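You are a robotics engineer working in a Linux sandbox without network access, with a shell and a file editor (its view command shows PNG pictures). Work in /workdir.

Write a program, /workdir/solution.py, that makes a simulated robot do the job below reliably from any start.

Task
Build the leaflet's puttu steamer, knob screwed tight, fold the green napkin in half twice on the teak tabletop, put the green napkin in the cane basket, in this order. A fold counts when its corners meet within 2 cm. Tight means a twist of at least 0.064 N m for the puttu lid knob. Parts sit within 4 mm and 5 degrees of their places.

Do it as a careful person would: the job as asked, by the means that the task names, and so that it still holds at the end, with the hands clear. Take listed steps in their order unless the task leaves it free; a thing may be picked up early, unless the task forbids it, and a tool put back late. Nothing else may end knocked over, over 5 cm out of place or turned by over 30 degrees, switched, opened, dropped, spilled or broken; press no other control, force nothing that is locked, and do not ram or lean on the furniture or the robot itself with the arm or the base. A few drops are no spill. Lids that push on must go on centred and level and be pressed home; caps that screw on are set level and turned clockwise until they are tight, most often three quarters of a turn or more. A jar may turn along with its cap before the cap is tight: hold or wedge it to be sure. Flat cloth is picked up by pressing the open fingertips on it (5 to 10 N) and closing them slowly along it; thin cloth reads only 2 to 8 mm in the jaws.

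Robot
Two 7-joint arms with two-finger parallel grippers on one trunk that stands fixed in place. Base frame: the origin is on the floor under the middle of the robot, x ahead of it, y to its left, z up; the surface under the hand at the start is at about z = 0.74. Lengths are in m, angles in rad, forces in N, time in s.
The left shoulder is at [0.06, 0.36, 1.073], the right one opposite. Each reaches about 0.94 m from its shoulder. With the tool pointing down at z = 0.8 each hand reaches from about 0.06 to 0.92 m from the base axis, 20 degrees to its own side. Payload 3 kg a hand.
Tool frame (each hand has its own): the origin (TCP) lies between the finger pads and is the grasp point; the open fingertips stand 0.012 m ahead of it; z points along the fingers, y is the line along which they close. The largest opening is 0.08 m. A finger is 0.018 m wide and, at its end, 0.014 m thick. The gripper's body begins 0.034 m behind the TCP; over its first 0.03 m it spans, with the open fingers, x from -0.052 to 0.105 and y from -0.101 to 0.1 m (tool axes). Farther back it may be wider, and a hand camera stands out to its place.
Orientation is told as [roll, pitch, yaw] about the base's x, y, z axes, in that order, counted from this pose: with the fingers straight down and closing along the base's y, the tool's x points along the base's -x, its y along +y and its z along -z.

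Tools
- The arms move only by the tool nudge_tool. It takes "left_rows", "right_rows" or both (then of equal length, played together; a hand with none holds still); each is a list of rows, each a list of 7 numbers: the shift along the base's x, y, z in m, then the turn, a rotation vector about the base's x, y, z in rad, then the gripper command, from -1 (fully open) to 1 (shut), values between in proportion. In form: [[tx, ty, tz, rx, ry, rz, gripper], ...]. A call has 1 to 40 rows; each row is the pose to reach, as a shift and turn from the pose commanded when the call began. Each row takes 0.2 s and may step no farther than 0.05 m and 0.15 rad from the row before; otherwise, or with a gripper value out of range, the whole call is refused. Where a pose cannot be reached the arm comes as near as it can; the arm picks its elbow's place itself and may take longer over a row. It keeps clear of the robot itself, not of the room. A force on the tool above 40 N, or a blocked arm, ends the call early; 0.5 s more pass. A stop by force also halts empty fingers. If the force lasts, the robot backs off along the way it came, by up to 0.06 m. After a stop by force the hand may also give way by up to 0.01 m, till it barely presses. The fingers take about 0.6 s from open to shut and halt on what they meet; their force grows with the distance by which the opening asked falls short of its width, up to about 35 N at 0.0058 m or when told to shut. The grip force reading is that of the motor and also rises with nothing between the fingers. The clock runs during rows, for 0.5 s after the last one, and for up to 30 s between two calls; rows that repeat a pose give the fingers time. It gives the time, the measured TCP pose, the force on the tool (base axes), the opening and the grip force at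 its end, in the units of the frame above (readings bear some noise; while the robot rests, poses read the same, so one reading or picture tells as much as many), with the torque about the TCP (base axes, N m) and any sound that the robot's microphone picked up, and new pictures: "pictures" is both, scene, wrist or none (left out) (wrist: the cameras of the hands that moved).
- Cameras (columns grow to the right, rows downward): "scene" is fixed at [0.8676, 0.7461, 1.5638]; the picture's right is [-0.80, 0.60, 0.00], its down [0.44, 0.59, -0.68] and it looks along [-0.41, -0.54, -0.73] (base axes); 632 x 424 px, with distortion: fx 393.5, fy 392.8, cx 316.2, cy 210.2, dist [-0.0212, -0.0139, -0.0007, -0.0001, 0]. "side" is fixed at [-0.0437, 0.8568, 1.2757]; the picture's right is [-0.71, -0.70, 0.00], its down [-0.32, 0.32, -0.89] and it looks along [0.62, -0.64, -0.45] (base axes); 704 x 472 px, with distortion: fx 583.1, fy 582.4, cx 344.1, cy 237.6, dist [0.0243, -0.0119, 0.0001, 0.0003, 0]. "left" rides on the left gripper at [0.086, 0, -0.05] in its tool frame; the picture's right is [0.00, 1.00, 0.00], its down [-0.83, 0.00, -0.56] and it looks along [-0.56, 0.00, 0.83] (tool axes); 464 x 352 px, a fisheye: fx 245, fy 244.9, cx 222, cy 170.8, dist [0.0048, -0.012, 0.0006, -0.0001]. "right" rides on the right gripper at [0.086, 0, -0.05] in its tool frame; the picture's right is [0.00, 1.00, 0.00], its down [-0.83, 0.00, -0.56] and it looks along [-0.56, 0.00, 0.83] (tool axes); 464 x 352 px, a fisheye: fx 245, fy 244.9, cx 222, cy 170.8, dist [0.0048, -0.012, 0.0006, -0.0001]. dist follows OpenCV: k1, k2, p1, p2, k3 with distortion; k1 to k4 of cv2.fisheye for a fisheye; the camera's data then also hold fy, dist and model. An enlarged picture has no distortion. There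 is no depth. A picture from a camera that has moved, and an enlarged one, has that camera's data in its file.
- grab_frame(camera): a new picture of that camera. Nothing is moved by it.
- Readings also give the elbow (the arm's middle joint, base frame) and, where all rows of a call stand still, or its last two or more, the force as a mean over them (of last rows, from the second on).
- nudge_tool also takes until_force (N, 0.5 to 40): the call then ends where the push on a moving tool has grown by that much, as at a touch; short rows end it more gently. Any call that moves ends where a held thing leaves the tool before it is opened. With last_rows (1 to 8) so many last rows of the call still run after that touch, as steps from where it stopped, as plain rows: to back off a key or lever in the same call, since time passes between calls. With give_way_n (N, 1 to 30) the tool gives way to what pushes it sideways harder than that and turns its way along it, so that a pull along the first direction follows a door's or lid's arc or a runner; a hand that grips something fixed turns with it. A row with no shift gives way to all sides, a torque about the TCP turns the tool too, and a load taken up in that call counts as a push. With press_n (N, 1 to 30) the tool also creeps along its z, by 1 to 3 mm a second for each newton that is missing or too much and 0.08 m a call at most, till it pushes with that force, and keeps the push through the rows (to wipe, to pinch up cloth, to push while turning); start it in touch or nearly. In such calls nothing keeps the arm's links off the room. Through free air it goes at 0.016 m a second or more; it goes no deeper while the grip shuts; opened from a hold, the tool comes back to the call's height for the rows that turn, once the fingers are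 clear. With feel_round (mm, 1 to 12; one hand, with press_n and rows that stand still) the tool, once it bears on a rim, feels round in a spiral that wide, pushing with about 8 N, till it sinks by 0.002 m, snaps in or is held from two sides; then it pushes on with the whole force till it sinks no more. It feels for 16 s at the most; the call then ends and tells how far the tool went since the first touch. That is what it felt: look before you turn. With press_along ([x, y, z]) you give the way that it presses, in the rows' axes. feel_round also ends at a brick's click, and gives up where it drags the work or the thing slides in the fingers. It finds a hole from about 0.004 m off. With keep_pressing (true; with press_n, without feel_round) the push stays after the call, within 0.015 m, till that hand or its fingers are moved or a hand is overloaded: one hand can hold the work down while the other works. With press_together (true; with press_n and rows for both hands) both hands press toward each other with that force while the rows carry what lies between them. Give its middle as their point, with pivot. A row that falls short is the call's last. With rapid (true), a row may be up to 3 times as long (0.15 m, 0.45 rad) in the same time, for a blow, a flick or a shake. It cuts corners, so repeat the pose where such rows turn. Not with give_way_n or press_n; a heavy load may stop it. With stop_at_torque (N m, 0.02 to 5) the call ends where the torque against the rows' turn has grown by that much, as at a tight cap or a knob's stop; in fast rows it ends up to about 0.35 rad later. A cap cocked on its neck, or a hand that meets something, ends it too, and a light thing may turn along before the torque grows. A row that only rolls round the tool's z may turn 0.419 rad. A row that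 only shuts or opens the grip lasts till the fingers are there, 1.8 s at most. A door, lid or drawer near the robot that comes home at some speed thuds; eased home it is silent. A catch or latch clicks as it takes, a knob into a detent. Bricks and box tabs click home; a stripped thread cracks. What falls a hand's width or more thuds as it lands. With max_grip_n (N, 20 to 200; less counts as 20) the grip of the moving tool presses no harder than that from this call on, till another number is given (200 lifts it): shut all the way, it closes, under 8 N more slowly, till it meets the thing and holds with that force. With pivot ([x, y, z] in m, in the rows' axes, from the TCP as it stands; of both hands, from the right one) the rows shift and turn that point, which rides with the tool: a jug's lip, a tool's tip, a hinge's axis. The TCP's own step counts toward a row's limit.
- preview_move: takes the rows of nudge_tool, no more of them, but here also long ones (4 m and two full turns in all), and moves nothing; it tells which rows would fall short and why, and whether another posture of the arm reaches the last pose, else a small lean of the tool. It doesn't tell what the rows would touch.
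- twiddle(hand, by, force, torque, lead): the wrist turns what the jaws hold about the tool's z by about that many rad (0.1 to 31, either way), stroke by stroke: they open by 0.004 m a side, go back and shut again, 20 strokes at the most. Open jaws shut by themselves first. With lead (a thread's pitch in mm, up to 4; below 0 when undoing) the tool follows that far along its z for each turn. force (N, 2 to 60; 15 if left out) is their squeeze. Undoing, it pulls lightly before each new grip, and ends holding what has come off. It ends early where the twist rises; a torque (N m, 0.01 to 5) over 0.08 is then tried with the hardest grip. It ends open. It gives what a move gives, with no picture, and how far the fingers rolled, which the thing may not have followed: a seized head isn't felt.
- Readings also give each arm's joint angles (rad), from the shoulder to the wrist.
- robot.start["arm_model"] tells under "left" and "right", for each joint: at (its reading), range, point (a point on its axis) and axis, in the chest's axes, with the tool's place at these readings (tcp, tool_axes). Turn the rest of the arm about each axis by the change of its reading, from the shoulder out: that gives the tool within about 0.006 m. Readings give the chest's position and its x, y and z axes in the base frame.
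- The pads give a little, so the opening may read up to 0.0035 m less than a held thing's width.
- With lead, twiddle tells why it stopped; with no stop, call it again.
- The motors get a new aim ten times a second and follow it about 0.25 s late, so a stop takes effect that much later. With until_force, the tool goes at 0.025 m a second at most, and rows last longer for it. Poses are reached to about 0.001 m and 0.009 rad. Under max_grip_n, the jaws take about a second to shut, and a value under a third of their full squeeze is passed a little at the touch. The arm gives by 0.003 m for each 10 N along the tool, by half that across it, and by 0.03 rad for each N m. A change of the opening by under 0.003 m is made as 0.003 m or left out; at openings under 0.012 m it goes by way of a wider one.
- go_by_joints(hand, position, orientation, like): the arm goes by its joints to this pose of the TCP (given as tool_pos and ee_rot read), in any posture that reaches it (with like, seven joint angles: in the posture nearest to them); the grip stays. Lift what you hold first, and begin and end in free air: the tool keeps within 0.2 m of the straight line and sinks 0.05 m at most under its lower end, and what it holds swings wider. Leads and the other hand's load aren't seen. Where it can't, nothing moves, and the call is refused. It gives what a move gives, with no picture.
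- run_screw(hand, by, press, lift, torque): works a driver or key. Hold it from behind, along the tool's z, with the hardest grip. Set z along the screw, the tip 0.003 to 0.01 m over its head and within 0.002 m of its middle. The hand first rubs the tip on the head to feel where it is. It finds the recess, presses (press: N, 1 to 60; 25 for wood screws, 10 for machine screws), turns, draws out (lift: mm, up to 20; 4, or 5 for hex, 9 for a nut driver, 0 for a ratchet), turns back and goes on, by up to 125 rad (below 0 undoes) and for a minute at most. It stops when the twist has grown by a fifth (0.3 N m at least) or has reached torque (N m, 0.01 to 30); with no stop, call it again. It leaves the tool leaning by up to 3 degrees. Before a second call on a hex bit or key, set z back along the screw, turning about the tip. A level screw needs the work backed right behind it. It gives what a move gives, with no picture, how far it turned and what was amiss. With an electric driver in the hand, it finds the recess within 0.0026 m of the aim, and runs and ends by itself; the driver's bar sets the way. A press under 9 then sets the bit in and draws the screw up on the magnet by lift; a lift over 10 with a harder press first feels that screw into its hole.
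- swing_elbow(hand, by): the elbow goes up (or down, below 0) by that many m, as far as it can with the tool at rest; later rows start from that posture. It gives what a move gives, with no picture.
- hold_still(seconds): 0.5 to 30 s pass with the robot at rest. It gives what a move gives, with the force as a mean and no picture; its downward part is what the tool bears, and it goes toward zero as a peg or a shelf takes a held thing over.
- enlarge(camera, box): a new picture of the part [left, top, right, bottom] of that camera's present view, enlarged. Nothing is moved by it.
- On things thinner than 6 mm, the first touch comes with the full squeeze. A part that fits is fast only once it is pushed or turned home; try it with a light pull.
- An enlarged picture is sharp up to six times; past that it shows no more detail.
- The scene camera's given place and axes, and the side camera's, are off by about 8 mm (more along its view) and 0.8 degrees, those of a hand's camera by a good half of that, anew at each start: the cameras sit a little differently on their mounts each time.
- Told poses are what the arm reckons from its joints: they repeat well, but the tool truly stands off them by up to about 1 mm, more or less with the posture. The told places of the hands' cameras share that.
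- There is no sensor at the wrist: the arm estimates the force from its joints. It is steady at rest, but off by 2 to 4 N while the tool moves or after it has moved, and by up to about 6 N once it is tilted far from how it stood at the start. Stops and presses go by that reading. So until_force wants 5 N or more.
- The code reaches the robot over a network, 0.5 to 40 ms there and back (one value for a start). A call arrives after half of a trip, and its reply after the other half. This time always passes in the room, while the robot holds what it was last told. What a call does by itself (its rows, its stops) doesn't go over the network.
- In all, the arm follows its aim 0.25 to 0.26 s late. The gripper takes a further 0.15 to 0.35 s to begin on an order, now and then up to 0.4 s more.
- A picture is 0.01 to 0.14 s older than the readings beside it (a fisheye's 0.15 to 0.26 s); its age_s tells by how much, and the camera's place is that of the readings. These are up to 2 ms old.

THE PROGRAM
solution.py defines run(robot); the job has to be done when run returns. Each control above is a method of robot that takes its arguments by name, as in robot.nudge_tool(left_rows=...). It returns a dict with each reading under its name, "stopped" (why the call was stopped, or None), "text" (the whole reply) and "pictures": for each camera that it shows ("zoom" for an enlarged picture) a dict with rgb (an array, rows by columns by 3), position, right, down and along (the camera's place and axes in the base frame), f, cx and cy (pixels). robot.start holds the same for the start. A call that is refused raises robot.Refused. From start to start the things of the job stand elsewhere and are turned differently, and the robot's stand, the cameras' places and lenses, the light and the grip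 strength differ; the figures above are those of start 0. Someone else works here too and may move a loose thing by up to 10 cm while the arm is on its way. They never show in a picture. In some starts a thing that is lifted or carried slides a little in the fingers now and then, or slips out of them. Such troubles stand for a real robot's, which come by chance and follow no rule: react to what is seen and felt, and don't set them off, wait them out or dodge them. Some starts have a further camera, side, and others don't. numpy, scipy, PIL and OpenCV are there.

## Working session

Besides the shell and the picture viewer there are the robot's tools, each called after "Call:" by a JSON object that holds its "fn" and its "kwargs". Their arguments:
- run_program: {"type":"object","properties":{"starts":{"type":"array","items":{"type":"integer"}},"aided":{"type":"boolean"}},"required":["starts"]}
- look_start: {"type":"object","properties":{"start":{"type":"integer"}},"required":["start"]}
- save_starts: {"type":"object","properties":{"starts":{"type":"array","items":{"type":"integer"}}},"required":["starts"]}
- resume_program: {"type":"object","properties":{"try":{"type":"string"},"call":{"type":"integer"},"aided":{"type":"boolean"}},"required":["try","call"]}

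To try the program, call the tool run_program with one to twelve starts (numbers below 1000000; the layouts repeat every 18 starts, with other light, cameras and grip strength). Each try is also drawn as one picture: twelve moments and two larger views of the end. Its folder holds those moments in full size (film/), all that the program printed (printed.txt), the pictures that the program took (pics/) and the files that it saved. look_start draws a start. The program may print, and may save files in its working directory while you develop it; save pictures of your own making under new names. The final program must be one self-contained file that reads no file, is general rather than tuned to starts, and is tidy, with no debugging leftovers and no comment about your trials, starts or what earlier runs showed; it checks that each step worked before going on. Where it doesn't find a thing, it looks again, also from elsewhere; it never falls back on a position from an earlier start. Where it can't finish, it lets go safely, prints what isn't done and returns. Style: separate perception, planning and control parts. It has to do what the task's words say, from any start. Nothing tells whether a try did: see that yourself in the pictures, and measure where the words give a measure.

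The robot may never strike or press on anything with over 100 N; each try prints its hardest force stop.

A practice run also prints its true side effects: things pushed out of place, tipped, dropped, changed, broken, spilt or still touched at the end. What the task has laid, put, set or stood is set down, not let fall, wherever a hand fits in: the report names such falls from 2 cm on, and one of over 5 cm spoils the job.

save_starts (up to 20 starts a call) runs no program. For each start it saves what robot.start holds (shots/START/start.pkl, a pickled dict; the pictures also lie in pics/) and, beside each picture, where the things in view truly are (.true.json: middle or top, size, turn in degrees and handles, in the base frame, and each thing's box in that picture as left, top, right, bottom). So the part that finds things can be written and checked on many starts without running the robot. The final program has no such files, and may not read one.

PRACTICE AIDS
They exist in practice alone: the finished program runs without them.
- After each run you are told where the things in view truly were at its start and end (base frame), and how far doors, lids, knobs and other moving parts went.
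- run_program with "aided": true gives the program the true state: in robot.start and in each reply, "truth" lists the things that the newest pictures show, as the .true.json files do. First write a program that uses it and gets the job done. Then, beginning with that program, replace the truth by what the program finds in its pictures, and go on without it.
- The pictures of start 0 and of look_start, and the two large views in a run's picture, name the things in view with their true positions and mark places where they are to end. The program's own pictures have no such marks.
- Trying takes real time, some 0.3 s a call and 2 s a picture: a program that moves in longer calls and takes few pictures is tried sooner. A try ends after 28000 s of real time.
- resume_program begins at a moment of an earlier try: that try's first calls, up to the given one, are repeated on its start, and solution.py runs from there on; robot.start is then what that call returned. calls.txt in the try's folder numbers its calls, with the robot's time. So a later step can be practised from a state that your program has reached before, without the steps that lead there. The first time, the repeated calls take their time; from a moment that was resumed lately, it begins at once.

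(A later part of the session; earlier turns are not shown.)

```bash
cd /workdir && wc -l src/*.py
```

```text
   127 src/00_geometry.py
   122 src/10_camera.py
   146 src/20_shapes.py
    90 src/22_fit.py
   277 src/24_room.py
   207 src/30_napkin.py
    57 src/40_kinematics.py
   184 src/42_clearance.py
   192 src/44_grasps.py
   267 src/46_lays.py
   140 src/47_spreading.py
   181 src/48_folding.py
   121 src/60_rig.py
   145 src/62_pilot.py
   281 src/64_steamer.py
   264 src/66_cloth.py
  2801 total
```

```bash
cd /workdir && cat src/44_grasps.py src/64_steamer.py
```

```text
# ---------------------------------------------------------------------------
# Planning: gripping and carrying the steamer's parts
# ---------------------------------------------------------------------------

BUILDER = LOOKER
STANDOFF = 0.06
SETTING_PITCHES = (-0.4, 0.68)
SEAT_HEIGHTS = {POT: 0.0, NOZZLE: 0.091, CUP: 0.117, SIEVE: 0.140, LID: 0.173, KNOB: 0.203}


@dataclass(frozen=True, eq=False)
class Grip:
    """A way to hold a part.

    `straight` is the tool's pose in the part's frame before it is pitched about the line on which the pads bear,
    which lies `depth` ahead of the TCP. The openings are those to come with, to ask for, and then to expect.
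    """
    part: Part
    straight: Pose
    ready: float
    asked: float
    width: float
    depth: float = 0.006
    pitch: float = 0.0

    @property
    def tool(self):
        R = turn(vec(0, self.pitch, 0))
        return self.straight @ Pose((UP - R @ UP) * self.depth, R)

    @property
    def leftover_tilt(self):
        """How far from upright the part is when it is set down, since the gripper must stay off the table."""
        return abs(self.pitch - np.clip(self.pitch, *SETTING_PITCHES))

    def turned(self, yaw, pitch=0.0):
        return replace(self, straight=frame(np.zeros(3), yaw) @ self.straight, pitch=pitch)


def axial_grip(part, height, *openings):
    return Grip(part, Pose(UP * height, FINGERS_DOWN), *openings)


AXIAL_GRIPS = {grip.part: grip for grip in (
    axial_grip(POT, 0.096, 0.018, FULL_OPENING, 0.038), axial_grip(NOZZLE, 0.040, 0.042, 0.0, 0.017),
    axial_grip(CUP, 0.050, 0.024, FULL_OPENING, 0.039), axial_grip(SIEVE, 0.028, 0.036, 0.0, 0.0123),
    axial_grip(LID, 0.0355, 0.038, 0.0, 0.0145), axial_grip(KNOB, 0.018, 0.046, 0.0, 0.0224, 0.0085))}
RIM_GRIPS = [Grip(CUP, Pose(vec(0.0415, 0, 0.058), turn(vec(0, 0.23, 0)) @ pointing_down(side * np.pi / 2)), 0.026, 0.0, 0.003, 0.003) for side in (-1, 1)]
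MOST_PITCH = {POT: 0.2, NOZZLE: 0.4, CUP: 0.4, SIEVE: 0.4, LID: 0.2, KNOB: np.pi}


def backed(pose, distance=STANDOFF):
    return pose.shifted(-distance * pose.axis)


def all_grips(part):
    steps = int(MOST_PITCH[part] / 0.1 + 0.5)
    grips = [AXIAL_GRIPS[part].turned(yaw, 0.1 * step) for yaw in ALL_ROUND for step in range(-steps, steps + 1)]
    if part is CUP:
        grips += [grip.turned(yaw, pitch) for grip in RIM_GRIPS for yaw in ALL_ROUND[3:-2] for pitch in (-0.4, -0.2, 0, 0.2, 0.4, 0.6)]
    return grips


def grasp_ease(space, poses, opening):
    """The ease of tool poses that are reached and left along the fingers, and the joint angles at them."""
    ease, joints = space.lone_ease(BUILDER, poses, opening)
    far_ease, far_joints = space.lone_ease(BUILDER, [backed(pose) for pose in poses], opening)
    return np.where(np.abs(joints - far_joints).max(axis=1) < 1, np.minimum(ease, far_ease), -1.0), joints


def ranked_grips(space, part, pose, joints):
    """The grips by which the part, lying anyhow, can be taken; first those that let it be set down nearest to upright."""
    grips = [grip for grip in all_grips(part) if (pose @ grip.tool).axis[2] < -0.45]
    if not grips:
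        return []
    tools = [pose @ grip.tool for grip in grips]
    ease, angles = grasp_ease(space, tools, max(grip.ready for grip in grips))
    merit = ease - 0.03 * np.abs(angles - joints).max(axis=1)
    for i in np.flatnonzero(ease > 0):
        fingertips = tools[i] @ np.array(list(itertools.product((-0.009, 0.009), (grips[i].ready / 2 + 0.014) * np.linspace(-1, 1, 5), [FINGERTIP])))
        room = min((fingertips[:, 2] - space.room.floor(fingertips)).min() + 0.001,
                   hand_clearance([grips[i].tool], hand_boxes(grips[i].ready)[4:], part.surface)[0] - 0.002)
        merit[i] += min(room / 0.006, 1) - 5 * grips[i].leftover_tilt - 0.8 * abs(grips[i].pitch) if room > 0 else -np.inf
    return [grips[i] for i in np.argsort(-merit) if ease[i] > 0 and np.isfinite(merit[i])]


def stands_firm(room, part, pose):
    """Whether the part stands upright and well clear of the board's edge."""
    clear = room.on_board(pose.p, -0.012) or not room.on_board(pose.p, part.body.profile[0, 0] + 0.006)
    return clear and angle_between(pose.axis, UP) < 0.3 and abs(room.rise(pose.p)) < 0.01 and room.is_open_table(pose.p, 0.02)


def settled(room, part, pose):
    """The pose as seen, made exactly upright on the floor if the part stands firm."""
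    if not stands_firm(room, part, pose):
        return pose
    rim = pose @ (UP * part.body.rims[0, 1])
    return frame(at_height(rim, room.floor(pose.p)), heading(pose.R[:, 0]))


def plan_centring(space, part, pose, joints):
    """Two grips a quarter turn apart, which between them draw the upright part onto the tool's axis; None without room."""
    grips = [AXIAL_GRIPS[part].turned(yaw) for yaw in ALL_ROUND]
    ease, angles = grasp_ease(space, [pose @ grip.tool for grip in grips], grips[0].ready)
    arcs = [(first + way * np.arange(7)) % len(grips) for first in range(len(grips)) for way in (1, -1)]
    arcs = [arc for arc in arcs if ease[arc].min() > 0.15 and np.abs(np.diff(angles[arc], axis=0)).max() < 1]
    if not arcs:
        return None
    arc = max(arcs, key=lambda arc: ease[arc].min() - 0.1 * np.abs(angles[arc[0]] - joints).max())
    return grips[arc[0]], grips[arc[-1]]


def level_spots(space, part):
    """Free, level spots for the part on and about the board, with a merit for each and its distance from other things."""
    room = space.room
    x, y = (grid.ravel() for grid in np.meshgrid(room.front + np.arange(0.1, 0.36, 0.01), room.board.p[1] + np.arange(-0.16, 0.34, 0.01)))
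    spots = np.c_[x, y, np.zeros(len(x))]
    spots[:, 2] = room.floor(spots)
    reach = norm((spots - space.arms[BUILDER].shoulder)[:, :2])
    apart = cKDTree(np.r_[space.points, room.napkin][:, :2]).query(spots[:, :2])[0]
    margin = max(part.radius, 0.05)
    even = room.on_board(spots, -margin) | ~room.on_board(spots, margin + 0.008)
    merit = np.min([(apart - part.radius - 0.008) / (0.14 - 1.2 * part.radius), (reach - 0.33) / 0.08, (0.72 - reach) / 0.1, np.ones(len(spots))], axis=0)
    usable = even & room.is_open_table(spots, 0.09) & (merit > 0)
    if not usable.any():
        raise StepFailed(f"there is no free place for the {part.name}")
    return spots[usable], merit[usable], apart[usable]


def building_site(space):
    """A spot for the steamer that leaves room to take each part and, later, to fold the napkin."""
    spots, merit, apart = level_spots(space, POT)
    return spots[np.argmax(merit + 3 * (spots[:, 1] - space.room.board.p[1]).clip(None, 0.2) + apart)]


def free_spots(space, part, near):
    """A few good spots for the part, well apart from each other."""
    spots, merit, _ = level_spots(space, part)
    chosen = []
    for spot in spots[np.argsort(norm(spots - near) - merit)]:
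        if len(chosen) < 3 and all(norm(spot - earlier) > 0.06 for earlier in chosen):
            chosen.append(spot)
    return chosen


def settings(grip, spot):
    """The tool poses that set the held part down on the spot, as upright as may be."""
    tools = [frame(np.zeros(3), yaw) @ replace(grip, pitch=np.clip(grip.pitch, *SETTING_PITCHES)).tool for yaw in ALL_ROUND]
    parts = [tool @ grip.tool.inverse() for tool in tools]
    lowest = (parts[0] @ grip.part.surface)[:, 2].min()
    return [tool.shifted(spot - at_height(part @ (UP * grip.part.height / 2), lowest)) for tool, part in zip(tools, parts)]


def carrying_path(space, grip, start, goal, sweep, extra):
    """Up from the start, across and round by sweep, and down to over the goal, with extra height over what is needed."""
    unswept = Pose(goal.p, turn(-UP * sweep) @ goal.R)
    count = int(max(abs(sweep) / 0.4, norm(turn_vector(unswept.R @ start.R.T)) / 0.3, norm(level(goal.p - start.p)) / 0.08)) + 1
    poses = [start.blend(unswept, share).nudged(np.r_[0, 0, 0, UP * sweep * share]) for share in np.linspace(0, 1, count + 1)]
    cargo = np.concatenate([(grip.tool.inverse() @ grip.part.surface) @ pose.R.T for pose in poses])
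    off_track = cKDTree(np.linspace(start.p, goal.p, 40)[:, :2]).query(space.points[:, :2])[0]
    under_cargo, under_hand = (space.points[off_track < reach, 2].max(initial=TABLE + BOARD.size[2]) for reach in (norm(cargo[:, :2]).max() + 0.02, 0.125))
    height = extra + max(under_cargo - cargo[:, 2].min() + 0.022, under_hand - 0.012, start.p[2] + 0.03, goal.p[2] + 0.03)
    path = [space.lifted(BUILDER, pose, height) for pose in poses]
    return [space.lifted(BUILDER, start, start.p[2] + 0.025), *path, goal.raised(min(height - goal.p[2], 0.07))]


def plan_transfer(space, grip, start, goals):
    """The easiest of the goals for the tool, and the path by which to carry the held part to over it; None if there is none."""
    arm = space.arms[BUILDER]
    ease, joints = grasp_ease(space, goals, grip.width)
    sweeps = arm.yaw(joints) - arm.yaw(arm.solve([start])[0])
    ranked = [i for i in np.argsort(0.25 * np.abs(sweeps) - ease) if ease[i] > 0]
    for extra, i in itertools.product((0.0, 0.06), ranked[:14]):
        path = carrying_path(space, grip, start, goals[i], sweeps[i], extra)
        if space.path_ease({BUILDER: path}, grip.width) > 0:
            return goals[i], path
    return None


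def plan_setting_down(space, grip, start, spots=None):
    """The transfer of the held part to one of the spots, or to a free one near by."""
    spots = free_spots(space, grip.part, start.p) if spots is None else spots
    return next(filter(None, (plan_transfer(space, grip, start, settings(grip, spot)) for spot in spots)), None)


def plan_relocation(space, part, pose, joints, spots=None):
    """A grip, and the transfer with it, that stand the part on a level spot as upright as may be."""
    for grip in ranked_grips(space, part, pose, joints)[:12]:
        transfer = plan_setting_down(space, grip, pose @ grip.tool, spots)
        if transfer:
            return grip, transfer
    raise StepFailed(f"the hand has no room to take the {part.name}")
# ---------------------------------------------------------------------------
# Control: the steamer
# ---------------------------------------------------------------------------

TOUCH_FORCE = 6
SEAT_TOLERANCE = 0.0035
THREAD_TURNS, THREAD_PITCH = 3, 0.001
ROLL_SPEED = 0.7
MOST_REGRIPS, MOST_MISHAPS = 6, 14


class Builder:
    """Stacks the parts on one upright axis.

    Each part is drawn onto the tool's axis by two grips a quarter turn apart; the height at which it then comes
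    to rest on the stack tells whether it is in its seat.
    """

    def __init__(self, pilot):
        self.pilot, self.rig, self.room = pilot, pilot.rig, pilot.room
        self.stack, self.foot, self.grip, self.last_setting = [], None, None, None

    @property
    def tool(self):
        return self.rig.pose(BUILDER)

    @property
    def joints(self):
        return self.rig.joints(BUILDER)

    def locate(self, part):
        return settled(self.room, part, self.pilot.locate(part))

    def is_holding(self):
        width = self.rig.width(BUILDER)
        return self.grip is not None and width > 0.0005 and abs(width - self.grip.width) < (0.0025 if self.grip.part is KNOB else 0.005)

    def check_hold(self):
        if not self.is_holding():
            raise StepFailed(f"the {self.grip.part.name} is not in the fingers")

    def creep(self, goal):
        """Move slowly to the goal; tells whether a touch ended the move."""
        return bool(self.rig.follow({BUILDER: [goal]}, speed=0.022, until_force=TOUCH_FORCE)["stopped"])

    def press(self, force, rows=4):
        return self.rig.play({BUILDER: [(self.tool, self.rig.opening[BUILDER])] * rows}, press_n=force)

    def close(self, grip):
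        self.grip = grip
        self.rig.jaws([BUILDER], grip.asked, grip.asked)
        if not self.is_holding():
            self.rig.jaws([BUILDER], grip.asked, grip.asked)
        self.check_hold()

    def open(self, opening):
        self.rig.jaws([BUILDER], opening, opening)
        self.grip = None

    def withdraw(self):
        """Open the fingers, draw them off and open them wide."""
        if self.grip is not None:
            self.open(self.grip.ready if self.grip.asked else min(self.grip.ready, self.grip.width + 0.014))
        self.rig.follow({BUILDER: [backed(self.tool)]}, speed=0.12)
        self.rig.opening[BUILDER] = FULL_OPENING
        self.rig.follow({BUILDER: [self.pilot.space().lifted(BUILDER, self.tool, self.tool.p[2] + 0.02)]}, speed=0.04)

    def grasp(self, grip, pose):
        """Bring the fingers round the part that has this pose, and close them."""
        goal = pose @ grip.tool
        self.pilot.travel(BUILDER, backed(goal))
        self.open(grip.ready)
        self.rig.move(BUILDER, backed(goal, 0.04), within=0.001, speed=0.1)
        if self.creep(goal) and norm(self.tool.p - goal.p) > 0.004:
            raise StepFailed(f"the fingers ran into something on the way to the {grip.part.name}")
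        self.close(grip)

    def bob(self):
        """Lift the held part off its support and stand it there again, so that it follows the fingers."""
        start = self.tool
        self.rig.follow({BUILDER: [start.raised(0.003), start]}, speed=0.01)

    def grasp_centred(self, first, second, pose):
        self.grasp(first, pose)
        self.bob()
        self.open(first.ready)
        self.rig.move(BUILDER, Pose(self.tool.p, (pose @ second.tool).R), within=0.0006, spin=ROLL_SPEED)
        self.close(second)

    def carry(self, path):
        part = self.grip.part
        try:
            self.rig.move(BUILDER, path[0], speed=0.06)
            self.check_hold()
            self.rig.move(BUILDER, *path[1:], within=0.001, speed=0.16, spin=ROLL_SPEED)
        finally:
            self.room.parts[part] = self.tool @ self.grip.tool.inverse()
        self.check_hold()

    def lower(self, goal):
        """Lower the held part till it bears; gives the tool's height over the goal."""
        if not self.creep(goal.raised(0.012)):
            self.rig.move(BUILDER, goal.raised(0.011), within=0.0004, speed=0.02)
        for _ in range(2):
            touched = self.rig.follow({BUILDER: [goal.raised(-0.012)]}, speed=0.012, until_force=TOUCH_FORCE)["stopped"]
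            if not touched or self.tool.p[2] < goal.p[2] + 0.006:
                break
        if touched:
            self.press(TOUCH_FORCE, 3)
        self.check_hold()
        self.room.parts[self.grip.part] = self.tool @ self.grip.tool.inverse()
        return self.tool.p[2] - goal.p[2]

    def set_down(self, goal, path):
        self.carry(path)
        self.lower(goal)
        self.withdraw()

    def clear_hand(self):
        """After a mishap: set down what is still held, on a free spot or else right below, and take the hand away."""
        if self.is_holding():
            try:
                transfer = plan_setting_down(self.pilot.space([self.grip.part]), self.grip, self.tool)
                if transfer:
                    return self.set_down(*transfer)
            except StepFailed as trouble:
                print(f"Setting a part down: {trouble}.")
        if self.is_holding():
            self.creep(Pose(at_height(self.tool.p, TABLE), self.tool.R))
        self.withdraw()

    def relocate(self, part, pose, spots=None):
        grip, transfer = plan_relocation(self.pilot.space([part]), part, pose, self.joints, spots)
        self.grasp(grip, pose)
        self.set_down(*transfer)

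    def take(self, part):
        """End up holding the part upright and on the tool's axis."""
        for _ in range(MOST_REGRIPS):
            pose = self.locate(part)
            grips = stands_firm(self.room, part, pose) and plan_centring(self.pilot.space([part]), part, pose, self.joints)
            if grips:
                return self.grasp_centred(*grips, pose)
            self.relocate(part, pose)
        raise StepFailed(f"the {part.name} could not be stood upright")

    def note_axis(self, point):
        """Take the steamer's axis to run through the point."""
        self.foot = at_height(point, self.room.floor(point))
        for part in self.stack:
            self.room.parts[part] = frame(self.foot + UP * SEAT_HEIGHTS[part], heading(self.room.parts[part].R[:, 0]))

    def check_stack(self):
        """See how much of the steamer stands, and where."""
        while self.stack:
            top = CUP if self.stack[-1] is SIEVE else self.stack[-1]
            pose = self.pilot.locate(top)
            in_seat = angle_between(pose.axis, UP) < 0.2 and abs(self.room.rise(pose.p) - SEAT_HEIGHTS[top]) < 0.012
            if in_seat and (top is not POT or stands_firm(self.room, POT, pose)):
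                return self.note_axis(pose @ (UP * top.body.rims[0, 1]))
            del self.stack[self.stack.index(top):]

    def stand_pot(self):
        self.relocate(POT, self.locate(POT), [building_site(self.pilot.space([POT]))])
        self.stack = [POT]
        self.check_stack()

    def snap_cup(self):
        """Press the cup home, held as it is and then, if need be, with shut fingers on its floor."""
        snapped = "snap" in self.press(30, 7)["text"]
        if not snapped:
            self.press(TOUCH_FORCE)
            self.open(0.0)
            self.creep(self.tool.raised(-0.022))
            snapped = "snap" in self.press(30, 9)["text"]
        self.press(TOUCH_FORCE)
        if not snapped:
            raise StepFailed("the cup did not click onto the nozzle")

    def roll(self, point, angle, push=None):
        """Turn the tool at a point of the steamer's axis, anticlockwise for an angle above 0; pushing, it keeps its own height."""
        count = int(abs(angle) / 2.6) + 1
        start = heading(-self.tool.R[:, 0])
        for share in np.arange(1, count + 1) / count:
            axes = pointing_down(start + share * angle)
            if push is None:
                self.rig.move(BUILDER, Pose(point, axes), within=0.0012, spin=ROLL_SPEED)
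            elif self.rig.follow({BUILDER: [Pose(at_height(point, self.tool.p[2]), axes)]}, spin=ROLL_SPEED, press_n=push)["stopped"]:
                raise StepFailed("the hand was stopped while it turned the knob")

    def screw(self, axis, angle):
        """Turn the held knob down by the angle, stroke by stroke; the push keeps the lid from turning along."""
        arm, grip = self.rig.arms[BUILDER], self.grip
        while angle > 0.05:
            if self.joints[6] - arm.low[6] - 0.3 < min(angle, 1.0):
                point = at_height(axis, self.tool.p[2])
                self.open(grip.width + 0.012)
                self.rig.move(BUILDER, self.tool.raised(0.003))
                self.roll(point, min(arm.high[6] - 0.3 - self.joints[6], angle))
                self.close(grip)
            stroke = min(self.joints[6] - arm.low[6] - 0.3, angle)
            angle -= stroke
            self.roll(axis, -stroke, 15 if angle < 2 else 8)

    def tighten_knob(self, axis):
        """Screw the knob down till the cup turns along, which under the push takes well over the twist asked for."""
        grip, start = self.grip, self.tool.p[2]
        self.screw(axis, 2 * np.pi * THREAD_TURNS + 1.0)
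        for _ in range(3):
            end, before = self.tool, self.room.parts[CUP]
            self.withdraw()
            views = self.pilot.look_round(np.array([before @ (UP * 0.05)]), 0.11, (0.24, 0.28), (1.0, 0.85, 1.15), 2)
            self.room.parts[CUP] = with_handle(CUP, before, views)
            if angle_between(self.room.parts[CUP].R[:, 0], before.R[:, 0]) > 0.3:
                return
            self.grasp(grip, Pose(at_height(axis, end.p[2]), end.R) @ grip.tool.inverse())
            self.screw(axis, 4.0)
        sunk = start - self.tool.p[2]
        self.withdraw()
        if sunk < 0.7 * THREAD_TURNS * THREAD_PITCH:
            raise StepFailed("the knob does not screw down")

    def seat(self, goal):
        """Lower the held part into its seat, feeling round for it if the part comes to rest on a rim."""
        height = self.lower(goal)
        if SEAT_TOLERANCE < height < 0.012:
            self.rig.play({BUILDER: [(self.tool, self.grip.asked)] * 3}, press_n=8, feel_round=4)
            self.press(TOUCH_FORCE, 3)
            height = self.tool.p[2] - goal.p[2]
            self.note_axis(self.tool.p)
        self.check_hold()
        if abs(height) > SEAT_TOLERANCE:
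            raise StepFailed(f"the {self.grip.part.name} came to rest {1000 * height:.0f} mm off the height of its seat")

    def add(self, part):
        self.take(part)
        goals = settings(self.grip, self.foot + UP * (SEAT_HEIGHTS[part] + {CUP: 0.001, KNOB: THREAD_TURNS * THREAD_PITCH}.get(part, 0.0)))
        space = self.pilot.space([part])
        transfer = part is KNOB and plan_transfer(space, self.grip, self.tool, [Pose(goals[0].p, self.last_setting.R)])
        transfer = transfer or plan_transfer(space, self.grip, self.tool, goals)
        if not transfer:
            raise StepFailed(f"there is no way to carry the {part.name} to the steamer")
        self.last_setting, path = transfer
        self.carry(path)
        self.seat(self.last_setting)
        if part is KNOB:
            self.tighten_knob(self.tool.p)
        else:
            if part is CUP:
                self.snap_cup()
            self.withdraw()
        self.stack.append(part)

    def recover(self, part):
        """Get the part off the steamer, and see how much of that still stands."""
        self.clear_hand()
        pose = self.pilot.locate(part)
        if self.room.rise(pose.p) > 0.06:
            self.relocate(part, pose)
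        self.check_stack()

    def build(self):
        mishaps, troubled = 0, None
        while len(self.stack) < len(PARTS):
            part = troubled or PARTS[len(self.stack)]
            try:
                if troubled:
                    self.recover(part)
                    troubled = None
                elif part is POT:
                    self.stand_pot()
                else:
                    self.add(part)
            except StepFailed as trouble:
                print(f"Building the steamer: {trouble}.")
                mishaps, troubled = mishaps + 1, part
                if mishaps > MOST_MISHAPS:
                    self.clear_hand()
                    raise
```

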